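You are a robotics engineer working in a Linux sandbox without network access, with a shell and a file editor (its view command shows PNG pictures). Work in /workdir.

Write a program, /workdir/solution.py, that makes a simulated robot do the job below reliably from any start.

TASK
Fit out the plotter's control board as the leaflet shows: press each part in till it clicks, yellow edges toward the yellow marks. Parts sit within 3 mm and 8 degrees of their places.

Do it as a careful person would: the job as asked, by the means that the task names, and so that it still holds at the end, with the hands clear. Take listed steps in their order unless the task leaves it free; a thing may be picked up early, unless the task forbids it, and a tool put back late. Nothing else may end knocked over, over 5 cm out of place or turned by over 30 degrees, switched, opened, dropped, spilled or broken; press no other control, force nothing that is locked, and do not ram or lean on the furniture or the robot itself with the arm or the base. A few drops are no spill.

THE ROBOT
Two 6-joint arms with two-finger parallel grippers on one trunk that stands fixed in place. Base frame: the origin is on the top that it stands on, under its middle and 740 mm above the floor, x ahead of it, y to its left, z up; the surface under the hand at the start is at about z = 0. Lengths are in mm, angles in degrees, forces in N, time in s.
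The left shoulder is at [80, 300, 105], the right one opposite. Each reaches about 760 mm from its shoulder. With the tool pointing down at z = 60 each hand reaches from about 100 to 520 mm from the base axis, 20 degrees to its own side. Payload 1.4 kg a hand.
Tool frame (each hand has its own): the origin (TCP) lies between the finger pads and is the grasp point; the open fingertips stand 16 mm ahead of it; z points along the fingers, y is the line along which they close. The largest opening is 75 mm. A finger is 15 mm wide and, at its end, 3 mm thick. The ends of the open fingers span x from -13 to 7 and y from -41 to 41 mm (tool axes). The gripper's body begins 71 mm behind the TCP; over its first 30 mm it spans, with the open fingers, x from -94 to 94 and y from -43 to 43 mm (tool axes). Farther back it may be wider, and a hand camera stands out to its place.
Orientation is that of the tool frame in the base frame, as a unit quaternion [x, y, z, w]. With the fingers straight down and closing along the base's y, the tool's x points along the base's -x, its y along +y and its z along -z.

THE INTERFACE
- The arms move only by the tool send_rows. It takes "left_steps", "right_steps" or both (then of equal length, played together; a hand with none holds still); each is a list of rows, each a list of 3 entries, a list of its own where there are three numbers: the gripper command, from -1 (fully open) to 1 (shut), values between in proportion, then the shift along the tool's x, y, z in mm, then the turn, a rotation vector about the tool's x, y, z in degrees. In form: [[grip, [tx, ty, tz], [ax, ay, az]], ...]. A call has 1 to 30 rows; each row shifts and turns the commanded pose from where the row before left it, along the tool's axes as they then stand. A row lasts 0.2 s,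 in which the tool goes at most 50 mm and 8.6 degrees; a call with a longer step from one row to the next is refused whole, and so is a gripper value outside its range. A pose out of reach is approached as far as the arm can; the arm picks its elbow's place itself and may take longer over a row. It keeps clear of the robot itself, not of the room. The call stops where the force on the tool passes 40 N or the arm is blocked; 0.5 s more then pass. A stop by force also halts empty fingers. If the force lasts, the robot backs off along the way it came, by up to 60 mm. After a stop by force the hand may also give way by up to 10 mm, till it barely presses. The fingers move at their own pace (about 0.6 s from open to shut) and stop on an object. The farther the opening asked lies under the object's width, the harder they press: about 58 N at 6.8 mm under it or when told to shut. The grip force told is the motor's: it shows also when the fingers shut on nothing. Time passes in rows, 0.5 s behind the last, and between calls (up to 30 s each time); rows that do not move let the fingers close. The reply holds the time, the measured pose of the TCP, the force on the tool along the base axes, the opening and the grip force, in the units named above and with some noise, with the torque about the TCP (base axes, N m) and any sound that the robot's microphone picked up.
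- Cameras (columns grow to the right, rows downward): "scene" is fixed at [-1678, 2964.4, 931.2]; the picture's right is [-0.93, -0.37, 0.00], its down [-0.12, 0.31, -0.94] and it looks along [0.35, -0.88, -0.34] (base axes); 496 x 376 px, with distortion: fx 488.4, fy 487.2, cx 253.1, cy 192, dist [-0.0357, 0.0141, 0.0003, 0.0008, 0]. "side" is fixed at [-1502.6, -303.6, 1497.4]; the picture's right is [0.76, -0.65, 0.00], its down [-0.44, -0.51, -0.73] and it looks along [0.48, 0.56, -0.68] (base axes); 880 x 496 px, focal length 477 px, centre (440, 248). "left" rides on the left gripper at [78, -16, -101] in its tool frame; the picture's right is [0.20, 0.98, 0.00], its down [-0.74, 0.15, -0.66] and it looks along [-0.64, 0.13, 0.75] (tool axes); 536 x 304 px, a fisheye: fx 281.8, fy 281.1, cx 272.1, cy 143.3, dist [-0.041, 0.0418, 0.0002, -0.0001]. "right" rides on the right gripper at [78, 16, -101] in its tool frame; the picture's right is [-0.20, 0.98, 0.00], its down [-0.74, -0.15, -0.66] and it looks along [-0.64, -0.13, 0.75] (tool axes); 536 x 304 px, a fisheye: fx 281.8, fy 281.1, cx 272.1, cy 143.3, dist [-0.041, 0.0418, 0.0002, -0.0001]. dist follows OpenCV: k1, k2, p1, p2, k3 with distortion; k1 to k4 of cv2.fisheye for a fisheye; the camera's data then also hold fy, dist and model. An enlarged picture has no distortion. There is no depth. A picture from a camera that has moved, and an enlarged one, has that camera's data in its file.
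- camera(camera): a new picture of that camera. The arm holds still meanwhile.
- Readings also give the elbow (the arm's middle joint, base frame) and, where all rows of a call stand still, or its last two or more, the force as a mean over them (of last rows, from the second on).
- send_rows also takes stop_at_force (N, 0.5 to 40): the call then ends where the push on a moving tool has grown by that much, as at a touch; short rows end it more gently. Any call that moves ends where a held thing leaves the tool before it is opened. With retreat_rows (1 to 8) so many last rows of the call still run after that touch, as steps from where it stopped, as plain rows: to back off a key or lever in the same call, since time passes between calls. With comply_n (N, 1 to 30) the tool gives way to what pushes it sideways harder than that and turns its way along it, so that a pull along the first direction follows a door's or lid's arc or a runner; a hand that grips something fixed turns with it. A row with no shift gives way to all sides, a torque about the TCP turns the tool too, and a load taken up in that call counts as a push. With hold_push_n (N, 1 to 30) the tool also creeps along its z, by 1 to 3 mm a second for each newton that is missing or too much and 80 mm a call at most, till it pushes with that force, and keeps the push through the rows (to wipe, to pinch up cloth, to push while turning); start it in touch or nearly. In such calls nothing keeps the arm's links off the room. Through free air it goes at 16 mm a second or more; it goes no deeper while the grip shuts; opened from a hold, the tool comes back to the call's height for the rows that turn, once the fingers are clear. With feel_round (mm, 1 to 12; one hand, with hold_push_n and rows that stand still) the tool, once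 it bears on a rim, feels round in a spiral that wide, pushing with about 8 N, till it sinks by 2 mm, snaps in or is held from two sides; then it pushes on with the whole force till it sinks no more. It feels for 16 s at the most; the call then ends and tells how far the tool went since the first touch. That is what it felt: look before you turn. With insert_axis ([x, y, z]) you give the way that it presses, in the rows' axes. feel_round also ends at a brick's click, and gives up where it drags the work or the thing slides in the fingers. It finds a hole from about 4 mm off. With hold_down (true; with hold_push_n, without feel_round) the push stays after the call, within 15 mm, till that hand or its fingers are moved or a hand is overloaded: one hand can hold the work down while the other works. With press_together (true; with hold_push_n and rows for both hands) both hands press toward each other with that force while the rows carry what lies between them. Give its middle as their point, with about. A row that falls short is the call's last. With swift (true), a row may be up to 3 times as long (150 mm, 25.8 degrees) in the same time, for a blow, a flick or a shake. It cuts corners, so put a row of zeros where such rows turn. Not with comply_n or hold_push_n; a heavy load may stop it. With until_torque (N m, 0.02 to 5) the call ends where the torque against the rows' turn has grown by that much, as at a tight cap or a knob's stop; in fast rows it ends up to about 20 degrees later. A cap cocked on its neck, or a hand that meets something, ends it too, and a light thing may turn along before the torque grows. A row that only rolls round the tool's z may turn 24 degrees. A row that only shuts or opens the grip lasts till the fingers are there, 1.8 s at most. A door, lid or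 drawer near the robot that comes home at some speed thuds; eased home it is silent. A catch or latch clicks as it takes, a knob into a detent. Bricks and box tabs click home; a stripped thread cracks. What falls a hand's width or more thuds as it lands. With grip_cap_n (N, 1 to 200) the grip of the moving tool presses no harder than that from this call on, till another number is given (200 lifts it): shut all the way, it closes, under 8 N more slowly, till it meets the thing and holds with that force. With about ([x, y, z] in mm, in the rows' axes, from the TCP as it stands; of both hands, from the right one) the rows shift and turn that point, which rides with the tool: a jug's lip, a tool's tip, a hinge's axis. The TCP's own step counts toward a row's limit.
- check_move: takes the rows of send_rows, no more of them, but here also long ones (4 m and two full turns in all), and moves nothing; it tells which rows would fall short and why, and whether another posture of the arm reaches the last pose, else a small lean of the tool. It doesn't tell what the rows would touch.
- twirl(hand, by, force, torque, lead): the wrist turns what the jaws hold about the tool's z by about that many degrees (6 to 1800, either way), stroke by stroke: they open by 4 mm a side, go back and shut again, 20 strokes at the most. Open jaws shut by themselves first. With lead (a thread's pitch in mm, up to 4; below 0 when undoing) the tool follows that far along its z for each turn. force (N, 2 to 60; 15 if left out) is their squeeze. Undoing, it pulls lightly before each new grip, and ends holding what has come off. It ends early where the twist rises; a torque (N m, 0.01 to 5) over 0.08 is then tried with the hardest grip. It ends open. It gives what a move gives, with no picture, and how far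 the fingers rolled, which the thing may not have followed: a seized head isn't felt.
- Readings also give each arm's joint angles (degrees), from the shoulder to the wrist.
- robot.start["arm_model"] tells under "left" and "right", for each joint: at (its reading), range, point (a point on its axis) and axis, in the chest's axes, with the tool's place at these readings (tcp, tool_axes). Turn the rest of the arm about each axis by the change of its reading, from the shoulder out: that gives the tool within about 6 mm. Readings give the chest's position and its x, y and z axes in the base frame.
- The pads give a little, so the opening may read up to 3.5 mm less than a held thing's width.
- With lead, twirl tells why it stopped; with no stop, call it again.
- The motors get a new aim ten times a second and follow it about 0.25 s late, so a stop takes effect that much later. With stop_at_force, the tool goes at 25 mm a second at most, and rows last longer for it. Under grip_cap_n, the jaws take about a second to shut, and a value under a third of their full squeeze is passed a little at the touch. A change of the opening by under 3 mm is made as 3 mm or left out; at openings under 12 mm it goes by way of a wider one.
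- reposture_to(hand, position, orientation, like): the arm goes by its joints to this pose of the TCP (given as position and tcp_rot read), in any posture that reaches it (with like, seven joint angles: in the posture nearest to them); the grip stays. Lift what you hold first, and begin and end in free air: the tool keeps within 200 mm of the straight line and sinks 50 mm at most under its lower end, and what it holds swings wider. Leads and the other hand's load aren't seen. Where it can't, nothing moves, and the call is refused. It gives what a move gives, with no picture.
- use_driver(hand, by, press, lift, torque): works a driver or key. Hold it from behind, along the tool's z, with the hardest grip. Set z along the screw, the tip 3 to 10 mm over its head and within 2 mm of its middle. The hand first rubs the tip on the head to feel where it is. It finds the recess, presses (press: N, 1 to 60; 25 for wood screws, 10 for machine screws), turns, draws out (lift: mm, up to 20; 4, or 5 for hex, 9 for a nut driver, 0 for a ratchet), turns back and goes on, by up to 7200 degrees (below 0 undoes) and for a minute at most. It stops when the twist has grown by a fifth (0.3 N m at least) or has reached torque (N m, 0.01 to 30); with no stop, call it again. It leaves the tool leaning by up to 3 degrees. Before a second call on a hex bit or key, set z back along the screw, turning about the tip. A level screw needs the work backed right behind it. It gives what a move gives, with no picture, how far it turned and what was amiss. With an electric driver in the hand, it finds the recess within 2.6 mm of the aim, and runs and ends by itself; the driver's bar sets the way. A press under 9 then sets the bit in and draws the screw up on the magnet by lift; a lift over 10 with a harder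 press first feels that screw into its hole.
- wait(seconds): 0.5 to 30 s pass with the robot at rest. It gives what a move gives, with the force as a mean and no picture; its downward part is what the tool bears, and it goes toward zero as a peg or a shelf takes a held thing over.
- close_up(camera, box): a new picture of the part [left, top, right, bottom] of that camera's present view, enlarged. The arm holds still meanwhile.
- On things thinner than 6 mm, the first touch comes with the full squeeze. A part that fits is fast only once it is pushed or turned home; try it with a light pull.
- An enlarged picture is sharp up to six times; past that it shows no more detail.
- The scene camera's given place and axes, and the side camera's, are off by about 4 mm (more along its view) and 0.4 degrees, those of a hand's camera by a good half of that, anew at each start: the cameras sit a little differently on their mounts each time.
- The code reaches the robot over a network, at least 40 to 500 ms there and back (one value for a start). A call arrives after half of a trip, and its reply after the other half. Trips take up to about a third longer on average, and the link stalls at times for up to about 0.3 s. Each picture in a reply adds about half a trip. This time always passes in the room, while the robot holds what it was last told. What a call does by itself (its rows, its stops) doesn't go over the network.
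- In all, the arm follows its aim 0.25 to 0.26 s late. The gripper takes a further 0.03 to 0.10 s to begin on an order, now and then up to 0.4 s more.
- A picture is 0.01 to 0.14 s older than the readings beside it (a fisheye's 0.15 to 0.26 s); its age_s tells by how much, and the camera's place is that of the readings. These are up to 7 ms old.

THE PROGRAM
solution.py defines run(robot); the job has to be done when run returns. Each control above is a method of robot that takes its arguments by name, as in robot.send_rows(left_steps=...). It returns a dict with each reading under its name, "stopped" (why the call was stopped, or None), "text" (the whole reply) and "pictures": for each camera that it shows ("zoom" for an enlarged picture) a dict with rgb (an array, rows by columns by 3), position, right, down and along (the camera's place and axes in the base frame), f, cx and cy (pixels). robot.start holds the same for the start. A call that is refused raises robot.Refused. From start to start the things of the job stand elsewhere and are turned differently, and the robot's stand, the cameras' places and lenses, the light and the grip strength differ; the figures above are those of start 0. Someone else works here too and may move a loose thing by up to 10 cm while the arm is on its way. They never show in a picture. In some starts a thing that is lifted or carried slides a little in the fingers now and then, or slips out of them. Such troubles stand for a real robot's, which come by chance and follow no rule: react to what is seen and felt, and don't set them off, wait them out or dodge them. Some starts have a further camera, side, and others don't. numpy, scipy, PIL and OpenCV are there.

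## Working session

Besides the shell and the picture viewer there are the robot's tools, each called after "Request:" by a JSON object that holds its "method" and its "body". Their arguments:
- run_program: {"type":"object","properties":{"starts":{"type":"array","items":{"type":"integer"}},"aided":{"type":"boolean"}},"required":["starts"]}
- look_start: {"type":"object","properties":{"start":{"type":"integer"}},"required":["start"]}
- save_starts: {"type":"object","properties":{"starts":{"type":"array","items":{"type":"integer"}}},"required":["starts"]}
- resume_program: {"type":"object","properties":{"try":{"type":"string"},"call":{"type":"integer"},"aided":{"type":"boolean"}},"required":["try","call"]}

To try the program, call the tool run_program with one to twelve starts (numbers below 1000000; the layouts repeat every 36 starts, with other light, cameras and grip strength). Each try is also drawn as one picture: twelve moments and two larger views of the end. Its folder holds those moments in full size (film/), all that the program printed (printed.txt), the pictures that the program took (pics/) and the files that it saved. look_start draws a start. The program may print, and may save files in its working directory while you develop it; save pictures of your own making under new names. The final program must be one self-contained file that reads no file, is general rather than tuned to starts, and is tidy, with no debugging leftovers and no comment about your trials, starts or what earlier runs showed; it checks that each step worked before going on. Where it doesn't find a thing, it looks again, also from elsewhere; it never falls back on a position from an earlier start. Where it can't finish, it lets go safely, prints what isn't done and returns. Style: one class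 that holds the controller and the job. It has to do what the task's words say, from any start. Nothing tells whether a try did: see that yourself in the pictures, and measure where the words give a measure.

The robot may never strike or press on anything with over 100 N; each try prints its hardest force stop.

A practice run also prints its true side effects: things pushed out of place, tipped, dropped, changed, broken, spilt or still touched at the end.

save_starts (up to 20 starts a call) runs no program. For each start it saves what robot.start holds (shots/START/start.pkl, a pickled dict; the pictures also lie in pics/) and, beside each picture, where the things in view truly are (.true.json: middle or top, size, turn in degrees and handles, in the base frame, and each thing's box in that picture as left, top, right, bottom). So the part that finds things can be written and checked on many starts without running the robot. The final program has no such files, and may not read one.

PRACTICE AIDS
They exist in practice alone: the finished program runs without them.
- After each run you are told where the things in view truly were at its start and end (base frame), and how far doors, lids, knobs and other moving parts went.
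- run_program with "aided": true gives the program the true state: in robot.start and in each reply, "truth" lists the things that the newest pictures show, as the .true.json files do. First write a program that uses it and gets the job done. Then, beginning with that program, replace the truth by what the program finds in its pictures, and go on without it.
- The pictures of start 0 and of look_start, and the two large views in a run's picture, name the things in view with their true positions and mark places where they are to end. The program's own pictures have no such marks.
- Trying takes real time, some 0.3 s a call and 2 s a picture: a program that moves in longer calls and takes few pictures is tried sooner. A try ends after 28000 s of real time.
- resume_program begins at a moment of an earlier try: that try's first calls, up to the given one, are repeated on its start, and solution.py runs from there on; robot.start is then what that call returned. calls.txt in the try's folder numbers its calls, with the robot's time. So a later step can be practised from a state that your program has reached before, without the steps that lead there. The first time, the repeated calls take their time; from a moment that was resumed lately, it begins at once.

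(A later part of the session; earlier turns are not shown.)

```bash
cd /workdir; ls -la . dev runs | head -100
```

```text
.:
total 36
drwxr-xr-x  7 agent agent 4096 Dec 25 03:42 .
drwxr-xr-x 22 root  root  4096 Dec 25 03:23 ..
drwxr-xr-x  3 agent agent 4096 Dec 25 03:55 dev
drwxr-xr-x  2 agent agent 4096 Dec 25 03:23 pics
drwxr-xr-x 21 agent agent 4096 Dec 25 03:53 runs
drwxr-xr-x 22 agent agent 4096 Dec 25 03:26 shots
-rw-r--r--  1 agent agent 1139 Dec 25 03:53 solution.py
drwxr-xr-x  3 agent agent 4096 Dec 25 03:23 start0

dev:
total 224
drwxr-xr-x 3 agent agent  4096 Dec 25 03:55 .
drwxr-xr-x 7 agent agent  4096 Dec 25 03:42 ..
drwxr-xr-x 2 agent agent  4096 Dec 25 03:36 __pycache__
-rw-r--r-- 1 agent agent   622 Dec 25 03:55 an1.py
-rw-r--r-- 1 agent agent 57157 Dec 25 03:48 board.pkl
-rw-r--r-- 1 agent agent 57198 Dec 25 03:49 board2.pkl
-rw-r--r-- 1 agent agent   631 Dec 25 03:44 byname.py
-rw-r--r-- 1 agent agent  1365 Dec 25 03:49 calib.py
-rw-r--r-- 1 agent agent  3291 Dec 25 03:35 ex.py
-rw-r--r-- 1 agent agent  2619 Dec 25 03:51 fit_controller.pkl
-rw-r--r-- 1 agent agent  2072 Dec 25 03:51 fit_display.pkl
-rw-r--r-- 1 agent agent  2434 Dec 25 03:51 fit_fuse.pkl
-rw-r--r-- 1 agent agent  3994 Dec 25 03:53 fit_knob.pkl
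-rw-r--r-- 1 agent agent 10079 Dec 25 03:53 fit_motor.pkl
-rw-r--r-- 1 agent agent  1699 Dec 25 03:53 fit_power.pkl
-rw-r--r-- 1 agent agent  4090 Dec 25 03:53 fit_relay.pkl
-rw-r--r-- 1 agent agent  8148 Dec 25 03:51 fit_stepper.pkl
-rw-r--r-- 1 agent agent  3309 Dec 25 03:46 fitboard.py
-rw-r--r-- 1 agent agent   626 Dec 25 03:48 fitboard2.py
-rw-r--r-- 1 agent agent  1353 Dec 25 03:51 fitparts.py
-rw-r--r-- 1 agent agent  2430 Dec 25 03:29 kin.py
-rw-r--r-- 1 agent agent  3266 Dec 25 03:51 parts0.py
-rw-r--r-- 1 agent agent  1087 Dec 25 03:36 rect.py
-rw-r--r-- 1 agent agent  3967 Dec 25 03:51 search0.py
-rw-r--r-- 1 agent agent   542 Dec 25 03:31 show.py
-rw-r--r-- 1 agent agent  8144 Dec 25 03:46 vis0.py

runs:
total 84
drwxr-xr-x 21 agent agent 4096 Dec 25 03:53 .
drwxr-xr-x  7 agent agent 4096 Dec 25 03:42 ..
drwxr-xr-x  3 agent agent 4096 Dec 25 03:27 002_start1
drwxr-xr-x  4 agent agent 4096 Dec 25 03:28 003_start0
drwxr-xr-x  4 agent agent 4096 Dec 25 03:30 004_start0
drwxr-xr-x  4 agent agent 4096 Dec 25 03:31 005_start0
drwxr-xr-x  4 agent agent 4096 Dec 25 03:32 006_start0
drwxr-xr-x  4 agent agent 4096 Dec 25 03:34 007_start1
drwxr-xr-x  4 agent agent 4096 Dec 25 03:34 007_start2
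drwxr-xr-x  4 agent agent 4096 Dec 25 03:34 007_start4
drwxr-xr-x  4 agent agent 4096 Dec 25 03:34 007_start5
drwxr-xr-x  4 agent agent 4096 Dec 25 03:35 008_start1
drwxr-xr-x  4 agent agent 4096 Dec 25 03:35 008_start4
drwxr-xr-x  4 agent agent 4096 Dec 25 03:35 008_start5
drwxr-xr-x  4 agent agent 4096 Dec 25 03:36 009_start1
drwxr-xr-x  4 agent agent 4096 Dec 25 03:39 010_start1
drwxr-xr-x  4 agent agent 4096 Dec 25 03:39 010_start3
drwxr-xr-x  4 agent agent 4096 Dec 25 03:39 010_start8
drwxr-xr-x  4 agent agent 4096 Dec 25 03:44 011_start3
drwxr-xr-x  4 agent agent 4096 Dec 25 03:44 011_start8
drwxr-xr-x  4 agent agent 4096 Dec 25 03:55 012_start3
```

```bash
cd /workdir/dev; cat kin.py ex.py
```

```text
import numpy as np
from scipy.spatial.transform import Rotation as Rot
np.set_printoptions(suppress=True, precision=2, linewidth=160)
def Rv(v): return Rot.from_rotvec(np.array(v, float), degrees=True).as_matrix()
def Rx(a): return Rv([a,0,0])
def Ry(a): return Rv([0,a,0])
def Rz(a): return Rv([0,0,a])
def rvec(R): return Rot.from_matrix(R).as_rotvec(degrees=True)
def TT(R=np.eye(3), p=(0,0,0)):
    T=np.eye(4); T[:3,:3]=R; T[:3,3]=p; return T
def inv(T): return TT(T[:3,:3].T, -T[:3,:3].T@T[:3,3])
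DOWN=np.diag([-1.,1,-1])
SIDE={'left':1,'right':-1}
LO=np.array([-148,-88,2,-88,2,-118.]); HI=np.array([173,118,175,88,178,118.])
TOOL=np.array([[0,0,1.],[0,1,0],[-1,0,0]])
def fk(h,q):
    s=SIDE[h]
    T=TT(Rz(-s*q[0]),(60,300*s,105))@TT(Ry(q[1]),(20,0,0))@TT(Ry(q[2]-90),(0,0,264))@TT(Ry(q[3]),(245,0,60))
    return T@TT(Rz(s*(q[4]-90)),(74,0,0))@TT(Rx(-s*q[5]))@TT(TOOL,(166.3,0,-44))
def ik(h,T):
    s=SIDE[h]; R=T[:3,:3]
    w=T[:3,3]-166.3*R[:,2]-44*R[:,0]-(60,300*s,105)
    az=np.degrees(np.arctan2(w[1],w[0]))
    M=Rz(-az)@R@TOOL.T
    yaw=np.degrees(np.arcsin(np.clip(M[1,0],-1,1))); pitch=np.degrees(np.arctan2(-M[2,0],M[0,0]))
    if pitch<-100: pitch+=360
    N=Rz(-yaw)@Ry(-pitch)@M; roll=np.degrees(np.arctan2(N[2,1],N[1,1]))
    r=np.hypot(w[0],w[1])-20-74*np.cos(np.radians(pitch)); z=w[2]+74*np.sin(np.radians(pitch))
    L1,L2=264,np.hypot(245,60); d=np.hypot(r,z)
    c=(L1*L1+d*d-L2*L2)/(2*L1*d)
    if abs(c)>1: return None
    q2=np.degrees(np.arctan2(r,z)-np.arccos(c))
    er,ez=r-L1*np.sin(np.radians(q2)),z-L1*np.cos(np.radians(q2))
    fp=np.degrees(np.arctan2(-ez,er)+np.arctan2(60,245))
    return np.array([-s*az,q2,fp-q2+90,pitch-fp,90+s*yaw,-s*roll])
def margin(h,T):
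    q=ik(h,T)
    return -99 if q is None else min((q-LO).min(),(HI-q).min())
def read(r,h): return TT(Rot.from_quat(r[h+'_tcp_rot']).as_matrix(), r[h+'_position'])
def joints(r,h): return np.delete(r[h+'_joint angles'],2)
if __name__=='__main__':
    import pickle
    d=pickle.load(open('/workdir/shots/6/start.pkl','rb'))
    for h in SIDE:
        print(fk(h,joints(d,h))-read(d,h)); print(ik(h,read(d,h)),joints(d,h))
    q=np.array([35.7, 24.4, 51.6, 87.0, 101.1, 34.1]); print(fk('left',q), ik('left',fk('left',q)))
    # inward tilt limits
    for z in (10,30,60,100,150):
        print(z,[ (x,max([t for t in range(-90,90) if margin('left',TT(Ry(t)@DOWN,(x,300,z)))>2],default=None)) for x in range(150,650,50)])
import sys, os, pickle
from kin import *
class Ex:
    verbose=False
    def __init__(s, robot):
        s.robot=robot; s.r=robot.start; s.cmd={h:read(s.r,h) for h in SIDE}; s.g={h:-1 for h in SIDE}; s.n=0
    def rows(s,h,Ts):
        out=[];C=s.cmd[h]
        for T in Ts:
            D=inv(C)@T; out.append([s.g[h],list(D[:3,3]),list(rvec(D[:3,:3]))]); C=T
        s.cmd[h]=C
        return out
    def jpath(s,h,T):
        q0,q1=ik(h,s.cmd[h]),ik(h,T)
        assert margin(h,T)>0,(h,q1)
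        for n in range(1,200):
            Ts=[fk(h,q0+(q1-q0)*i/n) for i in range(n+1)]
            if all(np.linalg.norm(a[:3,3]-b[:3,3])<45 and np.linalg.norm(rvec(a[:3,:3].T@b[:3,:3]))<8 for a,b in zip(Ts,Ts[1:])): break
        return Ts[1:]
    def go(s,h,T,still=2):
        Ts=s.jpath(h,T); Ts+= [Ts[-1]]*still
        for i in range(0,len(Ts),30):
            s.r=s.robot.send_rows(**{h+'_steps':s.rows(h,Ts[i:i+30])})
        if s.verbose: s.rep(h)
    def rep(s,h):
        M=read(s.r,h); C=s.cmd[h]
        print(h,'t',s.r['time'],'cmd',C[:3,3],'err',M[:3,3]-C[:3,3],rvec(M[:3,:3]@C[:3,:3].T),'dq',joints(s.r,h)-ik(h,C),'F',s.r[h+'_force'],s.r['stopped'],[l for l in s.r['text'].split('\n') if 'reach' in l])
    def shot(s,h,box=None,name=None):
        r=s.robot.camera(camera=h) if box is None else s.robot.close_up(camera=h,box=[float(b) for b in box])
        r0=r; r=dict(s.r,**r); p=dict(list(r['pictures'].values())[0]); p['read']=read(r,h); p['q']=joints(r,h); p['hand']=h; p['box']=box; p['truth']=r.get('truth'); p['width']=r[h+'_width']
        pickle.dump(p,open(f'shot{s.n:03d}.pkl','wb')); s.n+=1
        return p
CAM={'left':(78,-16,-101),'right':(78,16,-101)}
def camT(h):
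    s=SIDE[h]; a=np.array([-.64,.13*s,.755]); a/=np.linalg.norm(a); r=np.array([.2*s,.98,0]); r-=a*(r@a); r/=np.linalg.norm(r)
    return TT(np.array([r,np.cross(a,r),a]).T,CAM[h])
def px(h,Ttool,P):
    c=inv(Ttool@camT(h))@np.append(P,1); th=np.arctan2(np.hypot(c[0],c[1]),c[2]); d=th*(1-.041*th**2+.0418*th**4)
    return np.array([272.1,143.3])+281.8*d*c[:2]/np.hypot(c[0],c[1])
def aim(h,P,dist,pix=(272,60),pref=None,zmin=70,tilts=range(-60,31,5),yaws=range(-60,61,10)):
    C=camT(h); u=(np.array(pix)-(272.1,143.3))/281.8; th=np.linalg.norm(u); ray=np.append(np.sin(th)*u/th,np.cos(th))
    pt=(C@np.append(ray*dist,1))[:3]; best=None
    for t in tilts:
        for y in yaws:
            R=Rz(y)@Ry(t)@DOWN; T=TT(R,np.array(P)-R@pt)
            if margin(h,T)<3 or T[2,3]<zmin: continue
            c=abs(t-(pref or (30,0))[0])+0.5*abs(y-(pref or (30,0))[1])
            if best is None or c<best[0]: best=(c,T)
    return None if best is None else best[1]
def sq(c,s):
    x=np.clip(c[0]-s/2,0,536-s);y=np.clip(c[1]-s/2,0,304-s); return (x,y,x+s,y+s)
def aimfrom(h,P,Cpos,pix=(272,60),rolls=range(-180,180,5),zmin=60):
    """tool pose with the camera at Cpos and P at pixel pix; best joint margin"""
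    C=camT(h); u=(np.array(pix)-(272.1,143.3))/281.8; th=np.linalg.norm(u); ray=np.append(np.sin(th)*u/th,np.cos(th))
    d=np.array(P,float)-Cpos; d/=np.linalg.norm(d)
    R0=Rot.align_vectors([d],[ray])[0].as_matrix(); best=(-99,None)
    for a in rolls:
        T=TT(Rv(d*a)@R0,Cpos)@inv(C)
        m=min(margin(h,T),(T[2,3]-zmin))
        if m>best[0]: best=(m,T)
    return best
```

```bash
cd /workdir/dev; cat vis0.py search0.py parts0.py
```

```text
import cv2, numpy as np
from kin import *
cv2.setNumThreads(1)
def box(mat,x,y,z,bevel=0.,round=False):
    sp=lambda v:(-v/2,v/2) if np.isscalar(v) else v
    return (mat,sp(x),sp(y),sp(z),bevel,round)
class Shape:
    def __init__(s,boxes,step=1.0,counts=None):
        s.mat=np.array([b[0] for b in boxes]); e=np.array([b[1:4] for b in boxes],float)
        s.lo,s.hi=e[...,0],e[...,1]; s.bevel=np.array([b[4] for b in boxes],float); s.round=np.array([b[5] for b in boxes])
        s.counts=[]; rows=[]; I=np.eye(3); cnt=iter(counts or [])
        def count(L):
            n=next(cnt) if counts else int(L/step+.5); s.counts.append(n); return n
        for k in range(len(boxes)):
            if s.mat[k]=='pins': continue
            r=s.bevel[k]; c=(s.lo[k]+s.hi[k])/2; h=(s.hi[k]-s.lo[k])/2-r; flat=h.min()+r<.03
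            if s.round[k]:
                ax=int(s.round[k])-1; u,v=I[(ax+1)%3],I[(ax+2)%3]; R=h[(ax+1)%3]; n=count(6.28*R)
                for a in np.arange(n)*2*np.pi/max(n,1):
                    rad=np.cos(a)*u+np.sin(a)*v
                    for sg in (1,) if flat else (1,-1):
                        rows.append((c+R*rad+sg*h[ax]*I[ax],np.cross(I[ax],rad),sg*I[ax],rad,r,k,1 if flat else 0))
                n=count(2*h[ax])
                for a in (np.arange(n)+.5)/max(n,1)*2-1:
                    for sg in (1,-1): rows.append((c+a*h[ax]*I[ax],sg*I[ax],u,v,R+r,k,2))
                continue
            for ax in range(3):
                b,d=(ax+1)%3,(ax+2)%3; n=count(max(2*h[ax]-.6,0))
                for sb in (1,-1):
                    for sd in (1,-1):
                        if flat and (sb if h[b]<h[d] else sd)<0: continue
                        for a in (np.arange(n)+.5)/max(n,1)*2-1:
                            rows.append((c+a*(h[ax]-.3)*I[ax]+sb*h[b]*I[b]+sd*h[d]*I[d],I[ax],sb*I[b],sd*I[d],r,k,int(flat)))
        s.p,s.t,s.n1,s.n2,s.r,s.k,s.kind=[np.array(c) for c in zip(*rows)]
        s.centre=(s.lo.min(0)+s.hi.max(0))/2; s.radius=np.linalg.norm(s.hi.max(0)-s.centre)
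    def cast(s,eye,D,skip=None):
        D=np.where(np.abs(D)<1e-6,1e-6,D).astype('f4'); W=1/D
        a=(s.lo-eye).astype('f4'); b=(s.hi-eye).astype('f4')
        ns=[];fs=[]
        for i in range(3):
            u=W[:,i,None]*a[:,i]; v=W[:,i,None]*b[:,i]; ns.append(np.minimum(u,v)); fs.append(np.maximum(u,v))
        for k in np.nonzero(s.round)[0]:
            i,j=s.round[k]%3,(s.round[k]+1)%3; c=(a[k]+b[k])/2; R=(b[k,i]-a[k,i])/2
            A=D[:,i]**2+D[:,j]**2; B=(D[:,i]*c[i]+D[:,j]*c[j])/A; d=R*R/A-((D[:,i]*c[j]-D[:,j]*c[i])/A)**2
            w=np.sqrt(np.abs(d))*np.sign(d); ns[i][:,k]=ns[j][:,k]=B-w; fs[i][:,k]=fs[j][:,k]=B+w
        near=np.maximum(np.maximum(ns[0],ns[1]),ns[2]); far=np.minimum(np.minimum(fs[0],fs[1]),fs[2])
        t=np.where((near<=far)&(near>0),near,np.inf); n=np.arange(len(D))
        if skip is not None: t[n,skip]=np.inf
        k=t.argmin(1); d=t[n,k]
        face=np.argmax([x[n,k] for x in ns],0)
        return d,np.where(np.isfinite(d),k,-1),face
    def points(s,eye,i=slice(None)):
        p,t,n1,n2,kind=s.p[i],s.t[i],s.n1[i],s.n2[i],s.kind[i]
        v=eye-p; v/=np.linalg.norm(v,axis=1,keepdims=True)
        a=(n1*v).sum(1); b=(n2*v).sum(1)
        m=np.cross(t,v); ln=np.linalg.norm(m,axis=1); m/=ln[:,None]+1e-9
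        m*=np.where(kind==2,1,np.sign((m*(n1+n2)).sum(1)))[:,None]
        crease=(a>0)&(b>0)&(kind==0)
        ok=((a>0)|(b>0)|(kind>0))&(ln>.15)
        return p+s.r[i,None]*np.where(crease[:,None],(n1+n2)*.7071,m),m,crease,ok
    def outline(s,T,pic,side=.35):
        eye=inv(T)[:3,3]; P,m,crease,ok=s.points(eye)
        C=P@T[:3,:3].T+T[:3,3]; uv=pic.project(C)
        i=np.nonzero(ok&(C[:,2]>20)&(uv.min(1)>3)&(uv.max(1)<532))[0]; P,m,crease=P[i],m[i],crease[i]
        D=P-eye; L=np.linalg.norm(D,axis=1); D/=L[:,None]
        vis=s.cast(eye,D,s.k[i])[0]>L-.25
        i,P,m,crease,L=i[vis],P[vis],m[vis],crease[vis],L[vis]
        o=(side+.42*s.r[i]*(s.kind[i]!=2))[:,None]*m
        _,k1,f1=s.cast(eye,P-eye-side*m); _,k2,f2=s.cast(eye,P-eye+o)
        names=np.append(s.mat,'none'); m1,m2=names[k1],names[k2]
        keep=((m1!=m2)|(f1!=f2))&(m1!='pins')&(m2!='pins')
        return i[keep],P[keep],m[keep],m1[keep],m2[keep]
class Pic:
    def __init__(s,p):
        s.rgb=p['rgb']; s.f=p['f']; s.c=np.array([p['cx'],p['cy']])-.5
        s.T=TT(Rot.from_matrix(np.array([p['right'],p['down'],p['along']]).T).as_matrix(),p['position']); s.levels={}
    def project(s,C): return s.f*C[...,:2]/np.maximum(C[...,2:3],1)+s.c
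    def level(s,b):
        if b not in s.levels:
            x=np.sqrt(s.rgb.astype('f4')+6)@np.array([[.4,.5,.1],[.7,-.7,0],[.35,.35,-.7]],'f4').T*np.float32([1,2,2])
            s.levels[b]=cv2.GaussianBlur(x,(0,0),b)
        return s.levels[b]
def look(im,uv): return cv2.remap(im,uv[...,0].astype('f4'),uv[...,1].astype('f4'),cv2.INTER_LINEAR,borderMode=cv2.BORDER_REPLICATE)
def measure(shape,T,pic,reach):
    i,P,m,m1,m2=shape.outline(T,pic)
    if len(i)<8: return None
    C=P@T[:3,:3].T+T[:3,3]; uv=pic.project(C)
    tg=pic.project(C+.1*shape.t[i]@T[:3,:3].T)-uv; tg/=np.linalg.norm(tg,axis=1,keepdims=True)+1e-9
    n=np.c_[-tg[:,1],tg[:,0]]; n*=np.sign(((pic.project(C+.1*m@T[:3,:3].T)-uv)*n).sum(1))[:,None]
    st=max(.7,reach/8); s=np.arange(-14,15)*st; im=pic.level(1. if st<1.5 else 2.)
    g=uv[:,None]+s[None,:,None]*n[:,None]
    w=2*st+1
    a,b,c=look(im,g-w*tg[:,None]),look(im,g),look(im,g+w*tg[:,None])
    pr=(a+b+c)/3; G=np.linalg.norm(pr[:,2:]-pr[:,:-2],axis=2)/(2*st)**.5; s=s[1:-1]
    mid=G[:,1:-1]; peak=(mid>=G[:,:-2])&(mid>G[:,2:])
    off=s[1:-1]+st*np.clip((G[:,2:]-G[:,:-2])/(2*(2*mid-G[:,2:]-G[:,:-2])+1e-6),-.5,.5)
    S=peak*mid**2/(mid**2+.35**2)
    j=(S*np.exp(-.5*(off/reach)**2)).argmax(1); r=np.arange(len(i))
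    return dict(i=i,P=P,C=C,uv=uv,n=n,d=off[r,j],w=S[r,j]*np.where(m1==m2,.4,1),m1=m1,m2=m2)
def jac(M,pic,c0):
    C,n=M['C'],M['n']; z=C[:,2]
    g=pic.f*np.c_[n/z[:,None],-(n*C[:,:2]).sum(1)/z**2]
    return np.c_[g,np.cross(C-c0,g)*np.pi/180],g
def nudge(T,x,c0):
    R=Rv(x[3:]); return TT(R,c0-R@c0+x[:3])@T
def refine(shape,T,pic,reaches=(24,16,10,6,4,3,2,2),damp=(.05,.05)):
    for reach in reaches:
        M=measure(shape,T,pic,reach)
        if M is None: return T,0,None
        c0=M['C'].mean(0); J,_=jac(M,pic,c0); x=np.zeros(6)
        for _ in range(5):
            w=M['w']/(1+((M['d']-J@x)/(.4*reach))**2)**2/reach**2
            x=np.linalg.solve((J.T*w)@J+np.diag(np.repeat(damp,3)),(J.T*w)@M['d'])
        T=nudge(T,x,c0)
    return T,float(np.mean(np.minimum(1,M['w']*np.where(M['m1']==M['m2'],2.5,1))*np.exp(-.5*((M['d']-J@x)/1.5)**2))),M
def draw(shape,T,pic,scale=1):
    im=cv2.resize(pic.rgb,None,fx=scale,fy=scale,interpolation=cv2.INTER_CUBIC)
    i,P,*_=shape.outline(T,pic); uv=(pic.project(P@T[:3,:3].T+T[:3,3])+.5)*scale-.5
    for u in uv: cv2.circle(im,tuple((u*16).astype(int)),16,(255,0,255),-1,cv2.LINE_AA,4)
    return np.ascontiguousarray(im[::-1,::-1])
def bundle(make,params,free,views,step,iters=(6,4,3,2,2),prior=.3,verbose=True):
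    params=dict(params)
    for reach in iters:
        sh=Shape(make(params),step); alts=[Shape(make(dict(params,**{k:params[k]+.002})),step,sh.counts) for k in free]
        H=np.eye(len(free))*prior; g=np.zeros(len(free)); res=[]
        for v in views:
            v['T'],v['q'],_=refine(sh,v['T'],v['pic'],(reach,reach)); M=measure(sh,v['T'],v['pic'],reach)
            if M is None: continue
            J,gr=jac(M,v['pic'],M['C'].mean(0)); eye=inv(v['T'])[:3,3]; gm=gr@v['T'][:3,:3]
            K=np.array([((a.points(eye,M['i'])[0]-M['P'])*gm).sum(1)/.002 for a in alts]).T
            w=M['w']/(1+(M['d']/(.5*reach))**2)**2
            A=np.linalg.inv((J.T*w)@J+1e-3*np.eye(6)); B=(K.T*w)@J
            H+=(K.T*w)@K-B@A@B.T; g+=(K.T*w)@M['d']-B@A@((J.T*w)@M['d'])
        x=np.linalg.solve(H,g)
        for k,d in zip(free,x): params[k]+=float(np.clip(d*1.3,-1,1))
    if verbose: sd=np.sqrt(np.diag(np.linalg.inv(H))); print(' '.join(f'{k}={params[k]:.2f}'+('?' if s>.15 else '') for k,s in zip(free,sd))); print('q',np.array([v['q'] for v in views]))
    return params
from vis0 import *
def facing(d,up=(0,1,0)):
    z=np.array(d,float); z/=np.linalg.norm(z); x=np.cross(up,z)
    if np.linalg.norm(x)<1e-3: x=np.cross((1,0,0),z)
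    x/=np.linalg.norm(x); return np.array([x,np.cross(z,x),z]).T
def crude(rgb):
    hsv=cv2.cvtColor(rgb.astype('f4')/255,cv2.COLOR_RGB2HSV); h,s,v=hsv[...,0],hsv[...,1],hsv[...,2]
    bg=np.median(np.r_[rgb[:20].reshape(-1,3),rgb[-20:].reshape(-1,3),rgb[:,:20].reshape(-1,3),rgb[:,-20:].reshape(-1,3)],0)
    L=np.log((rgb+5.)/(bg+5)); br=L[...,2]-L[...,0]; l=L.mean(2)
    H=lambda a,b:((h-a)%360<(b-a)%360)
    return dict(yellow=H(38,62)&(s>.45),red=H(345,16)&(s>.3),orange=H(12,36)&(s>.6),green=H(95,140)&(s>.4),purple=H(265,310)&(s>.3),
      blue=(L[...,2]-L[...,1]>.13)&H(205,240),white=(l>.25)&(br<-.25)&(s<.35),black=(l<-.45)&(s<.6)&(br<-.1),grey=(br<-.25)&(s<.45)&(l<.25))
N=26
class Finder:
    def __init__(s,shape,views=220):
        s.shape=shape; s.cell=shape.radius/11.5; s.mats=[m for m in dict.fromkeys(shape.mat) if m not in ('metal','pins','hole')]
        k=np.arange(views)+.5; z=1-2*k/views; a=k*2.399963
        s.R=np.array([facing(d).T for d in np.c_[np.sqrt(1-z*z)*np.cos(a),np.sqrt(1-z*z)*np.sin(a),z]])
        g=(np.arange(2*N)-N+.5)*s.cell/2; D=np.stack([*np.meshgrid(g,g),np.full((2*N,2*N),170.)],-1).reshape(-1,3)
        cam=type('C',(),dict(project=staticmethod(lambda C:170/s.cell*C[...,:2]/C[...,2:]+100)))
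        names=np.append(shape.mat,'none'); out=[]
        for R in s.R:
            T=TT(R,(0,0,170)-R@shape.centre); lab=names[shape.cast(inv(T)[:3,3],D@R)[1]].reshape(N,2,N,2)
            ch=[(lab==m).mean((1,3))*(3 if m=='yellow' else 1)/250 for m in s.mats]
            i,P,m,m1,m2=shape.outline(T,cam); uv=np.clip(np.round(cam.project(P@R.T+T[:3,3])-100+N/2-.5).astype(int),0,N-1)
            n=m@R.T; th=2*np.arctan2(n[:,1],n[:,0]); w=np.where(m1==m2,.4,1); w/=w.sum()
            for f in (np.cos,np.sin):
                e=np.zeros((N,N)); np.add.at(e,(uv[:,1],uv[:,0]),w*f(th)); ch.append(e*2.5)
            out.append(np.array(ch,'f4').ravel())
        s.W=np.array(out)
    def search(s,pic,C,maps,span=4,keep=10):
        F=facing(C); dist=np.linalg.norm(C); n=int((N/2+span)*1.45)+1; K=4
        g=(np.arange(2*n*K)-n*K+.5)*s.cell/K
        uv=pic.project(np.stack([*np.meshgrid(g,g),np.full((len(g),)*2,dist)],-1)@F.T)
        im=look(pic.level(1.),uv); gx,gy=cv2.Sobel(im,-1,1,0)/8,cv2.Sobel(im,-1,0,1)/8
        a,b,e=(gx*gx-gy*gy).sum(2),2*(gx*gy).sum(2),(gx*gx+gy*gy).sum(2)+.2**2
        sm=lambda x,b:cv2.resize(cv2.GaussianBlur(x,(0,0),b),(2*n,2*n),interpolation=cv2.INTER_AREA)
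        ch=np.stack([sm(2*look(maps[m].astype('f4'),uv)-1,1) for m in s.mats]+[sm(a/e,2),sm(b/e,2)],-1)
        g=np.arange(N+2*span)-N/2-span+.5; G=np.stack(np.meshgrid(g,g),-1); found=[]
        for ang in range(0,360,10):
            R=Rz(ang); x=look(ch,G@R[:2,:2].T+n-.5); x[...,-2:]=x[...,-2:]@Rz(2*ang)[:2,:2]
            X=np.lib.stride_tricks.sliding_window_view(x,(N,N),(0,1)).reshape((2*span+1)**2,-1)
            S=X@s.W.T; j=S.argmax(0); best=S.max(0)
            for v in np.argsort(-best)[:12]:
                d=R@np.r_[(np.array(divmod(j[v],2*span+1))[::-1]-span)*s.cell,dist]; Q=F@R@s.R[v]
                found.append((best[v],TT(Q,F@d-Q@s.shape.centre)))
        found.sort(key=lambda f:-f[0]); out=[]
        for sc,T in found:
            if all(np.trace(T[:3,:3].T@U[:3,:3])<2.8 for _,U in out): out.append((sc,T))
            if len(out)==keep: break
        return out
def colour_score(shape,T,pic,maps,n=56):
    c=(T@np.r_[shape.centre,1])[:3]; F=facing(c); g=np.linspace(-1,1,n)*shape.radius
    D=np.stack([*np.meshgrid(g,g),np.full((n,n),np.linalg.norm(c))],-1)@F.T; uv=pic.project(D)
    lab=np.append(shape.mat,'none')[shape.cast(inv(T)[:3,3],D.reshape(-1,3)@T[:3,:3])[1]].reshape(n,n)
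    return sum(((lab==m)*(2*look(maps[m].astype('f4'),uv)-1)).sum()*(3 if m=='yellow' else 1) for m in set(shape.mat) if m in maps)/(n*n*.4)
from vis0 import *
def sp(c,w): return (c-w/2,c+w/2)
def O(p): return type('P',(),p)
def controller(p):
    p=O(p); return [box('blue',p.W,p.D,(p.z1,p.z2),.15),box('blue',(p.cx0,p.cx1),p.cd,(p.z2,p.cz),.2),box('metal',(p.cx0+p.ci,p.cx1-p.ci),p.cd-2*p.ci,(p.cz,p.H),.3),
      box('metal',(p.ux0,p.ux1),p.ud,(p.z2,p.uz),.6),box('yellow',p.yw,(p.y0,p.y1),(p.yz0,p.yz1),.3)]+[b for s in (1,-1) for b in (box('black',p.hl,sp(s*7.62,p.hw),(p.z0,p.z1),.2),box('pins',36.3,sp(s*7.62,.7),(0,p.z0)))]
def display(p):
    p=O(p); return [box('white',p.W,p.D,(p.z1,p.z2),.15),box('white',p.bw,p.bd,(p.z2,p.H),.4),box('black',p.sw,p.sd,(p.H,p.H+.02)),
      box('yellow',p.yw,(p.y0,p.y1),(p.yz0,p.yz1),.3)]+[b for s in (1,-1) for b in (box('black',20.3,sp(s*12.5,2.5),(p.z0,p.z1),.2),box('pins',18.5,sp(s*12.5,.7),(0,p.z0)))]
def stepper(p):
    p=O(p); return [box('red',p.W,p.D,(p.z1,p.z2),.15),box('metal',p.kw,(p.k0,p.k1),(p.z2,p.H)),
      box('yellow',p.yw,(p.y0,p.y1),(p.yz0,p.yz1),.3)]+[b for s in (1,-1) for b in (box('black',sp(s*6.35,p.hw),p.hl,(p.z0,p.z1),.2),box('pins',sp(s*6.35,.7),18.5,(0,p.z0)))]
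def fuse(p):
    p=O(p); return [box('purple',p.W,p.D,(p.z0,p.z1),p.r),box('purple',p.cw,p.cd,(p.z1,p.H),.3)]+[box('metal',sp(s*p.s,p.bw),p.bt,(0,p.z0)) for s in (1,-1)]
def relay(p):
    p=O(p); return [box('grey',p.W,p.D,(p.z0,p.H),p.r),box('yellow',p.yw,(p.y0,p.y1),(p.yz0,p.yz1),.2)]+[box('metal',p.bw,sp(s*p.s,p.bt),(0,p.z0)) for s in (1,-1)]
def motor(p):
    p=O(p); return [box('green',p.W,p.D,(p.z0,p.H),p.r),box('green',p.nw,p.nd,(0,p.z0+1),p.nr),box('yellow',p.yw,(p.y0,p.y1),(p.yz0,p.yz1),.2)]+[box('black',sp(s*p.hs,p.hw),sp(p.hy,p.hd),(p.H+.1,p.H+.12)) for s in (-1.5,-.5,.5,1.5)]+[box('metal',sp(s*p.hs,p.sr),(-p.D/2-.3,-p.D/2),sp(p.sz,p.sr),0,2) for s in (-1.5,-.5,.5,1.5)]
def power(p):
    p=O(p); return [box('orange',p.W,p.D,(p.z0,p.H),p.r),box('orange',p.nw,p.nd,(0,p.z0+1),p.nr),box('yellow',p.yw,(p.y0,p.y1),(p.yz0,p.yz1),.2)]+[box('black',sp(s*p.hs,p.hw),sp(p.hy,p.hd),(p.H+.1,p.H+.12)) for s in (-.5,.5)]+[box('metal',sp(s*p.hs,p.sr),(-p.D/2-.3,-p.D/2),sp(p.sz,p.sr),0,2) for s in (-.5,.5)]
def knob(p):
    p=O(p); return [box('black',p.W,p.W,(0,p.z0),.2,3),box('black',p.W2,p.W2,(p.z0,p.H),.5,3)]
PARTS=dict(
 controller=(controller,dict(W=44,D=18,z0=6,z1=8.5,z2=10.1,cx0=-16,cx1=4,cd=12,cz=16,ci=.05,H=18,ux0=14.5,ux1=22,ud=7.5,uz=13.2,yw=26,y0=-9.3,y1=-6.5,yz0=9.5,yz1=12.5,hl=38.1,hw=2.5),'W z1 ci'),
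 display=(display,dict(W=38,D=29,z0=6,z1=8.5,z2=10.1,bw=36,bd=20,H=16.4,sw=30,sd=16,yw=23,y0=-14.8,y1=-10.5,yz0=9.5,yz1=12.5),'W z1 z0'),
 stepper=(stepper,dict(W=15.2,D=20.3,z0=6,z1=8.5,z2=10.1,kw=12,k0=-7,k1=7,H=25,yw=9,y0=-10.5,y1=-7.5,yz0=10,yz1=15,hl=20.3,hw=2.5),'z1'),
 fuse=(fuse,dict(W=18.5,D=4.5,z0=7.5,z1=18,r=.5,cw=19.1,cd=5.2,H=19.7,s=4.6,bw=5.2,bt=.7),'s'),
 relay=(relay,dict(W=15.5,D=22,z0=8,H=32,r=.8,yw=14,y0=-11.2,y1=-6,yz0=27,yz1=32.2,bw=5.5,s=6.5,bt=.8),'s'),
 motor=(motor,dict(W=22,D=12.5,z0=8,H=24,r=.8,nw=20,nd=6.8,nr=.5,yw=20.5,y0=-6.5,y1=-2.5,yz0=20,yz1=24.2,hs=5,hw=3.4,hd=3.4,hy=1.5,sr=3.6,sz=14),'W'),
 power=(power,dict(W=12.5,D=12.5,z0=8,H=24,r=.8,nw=10.2,nd=6.8,nr=.5,yw=11,y0=-6.5,y1=-2.5,yz0=20,yz1=24.2,hs=5,hw=3.4,hd=3.4,hy=1.5,sr=3.6,sz=14),'H'),
 knob=(knob,dict(W=19,W2=18,z0=13.5,H=18),'W'))
```

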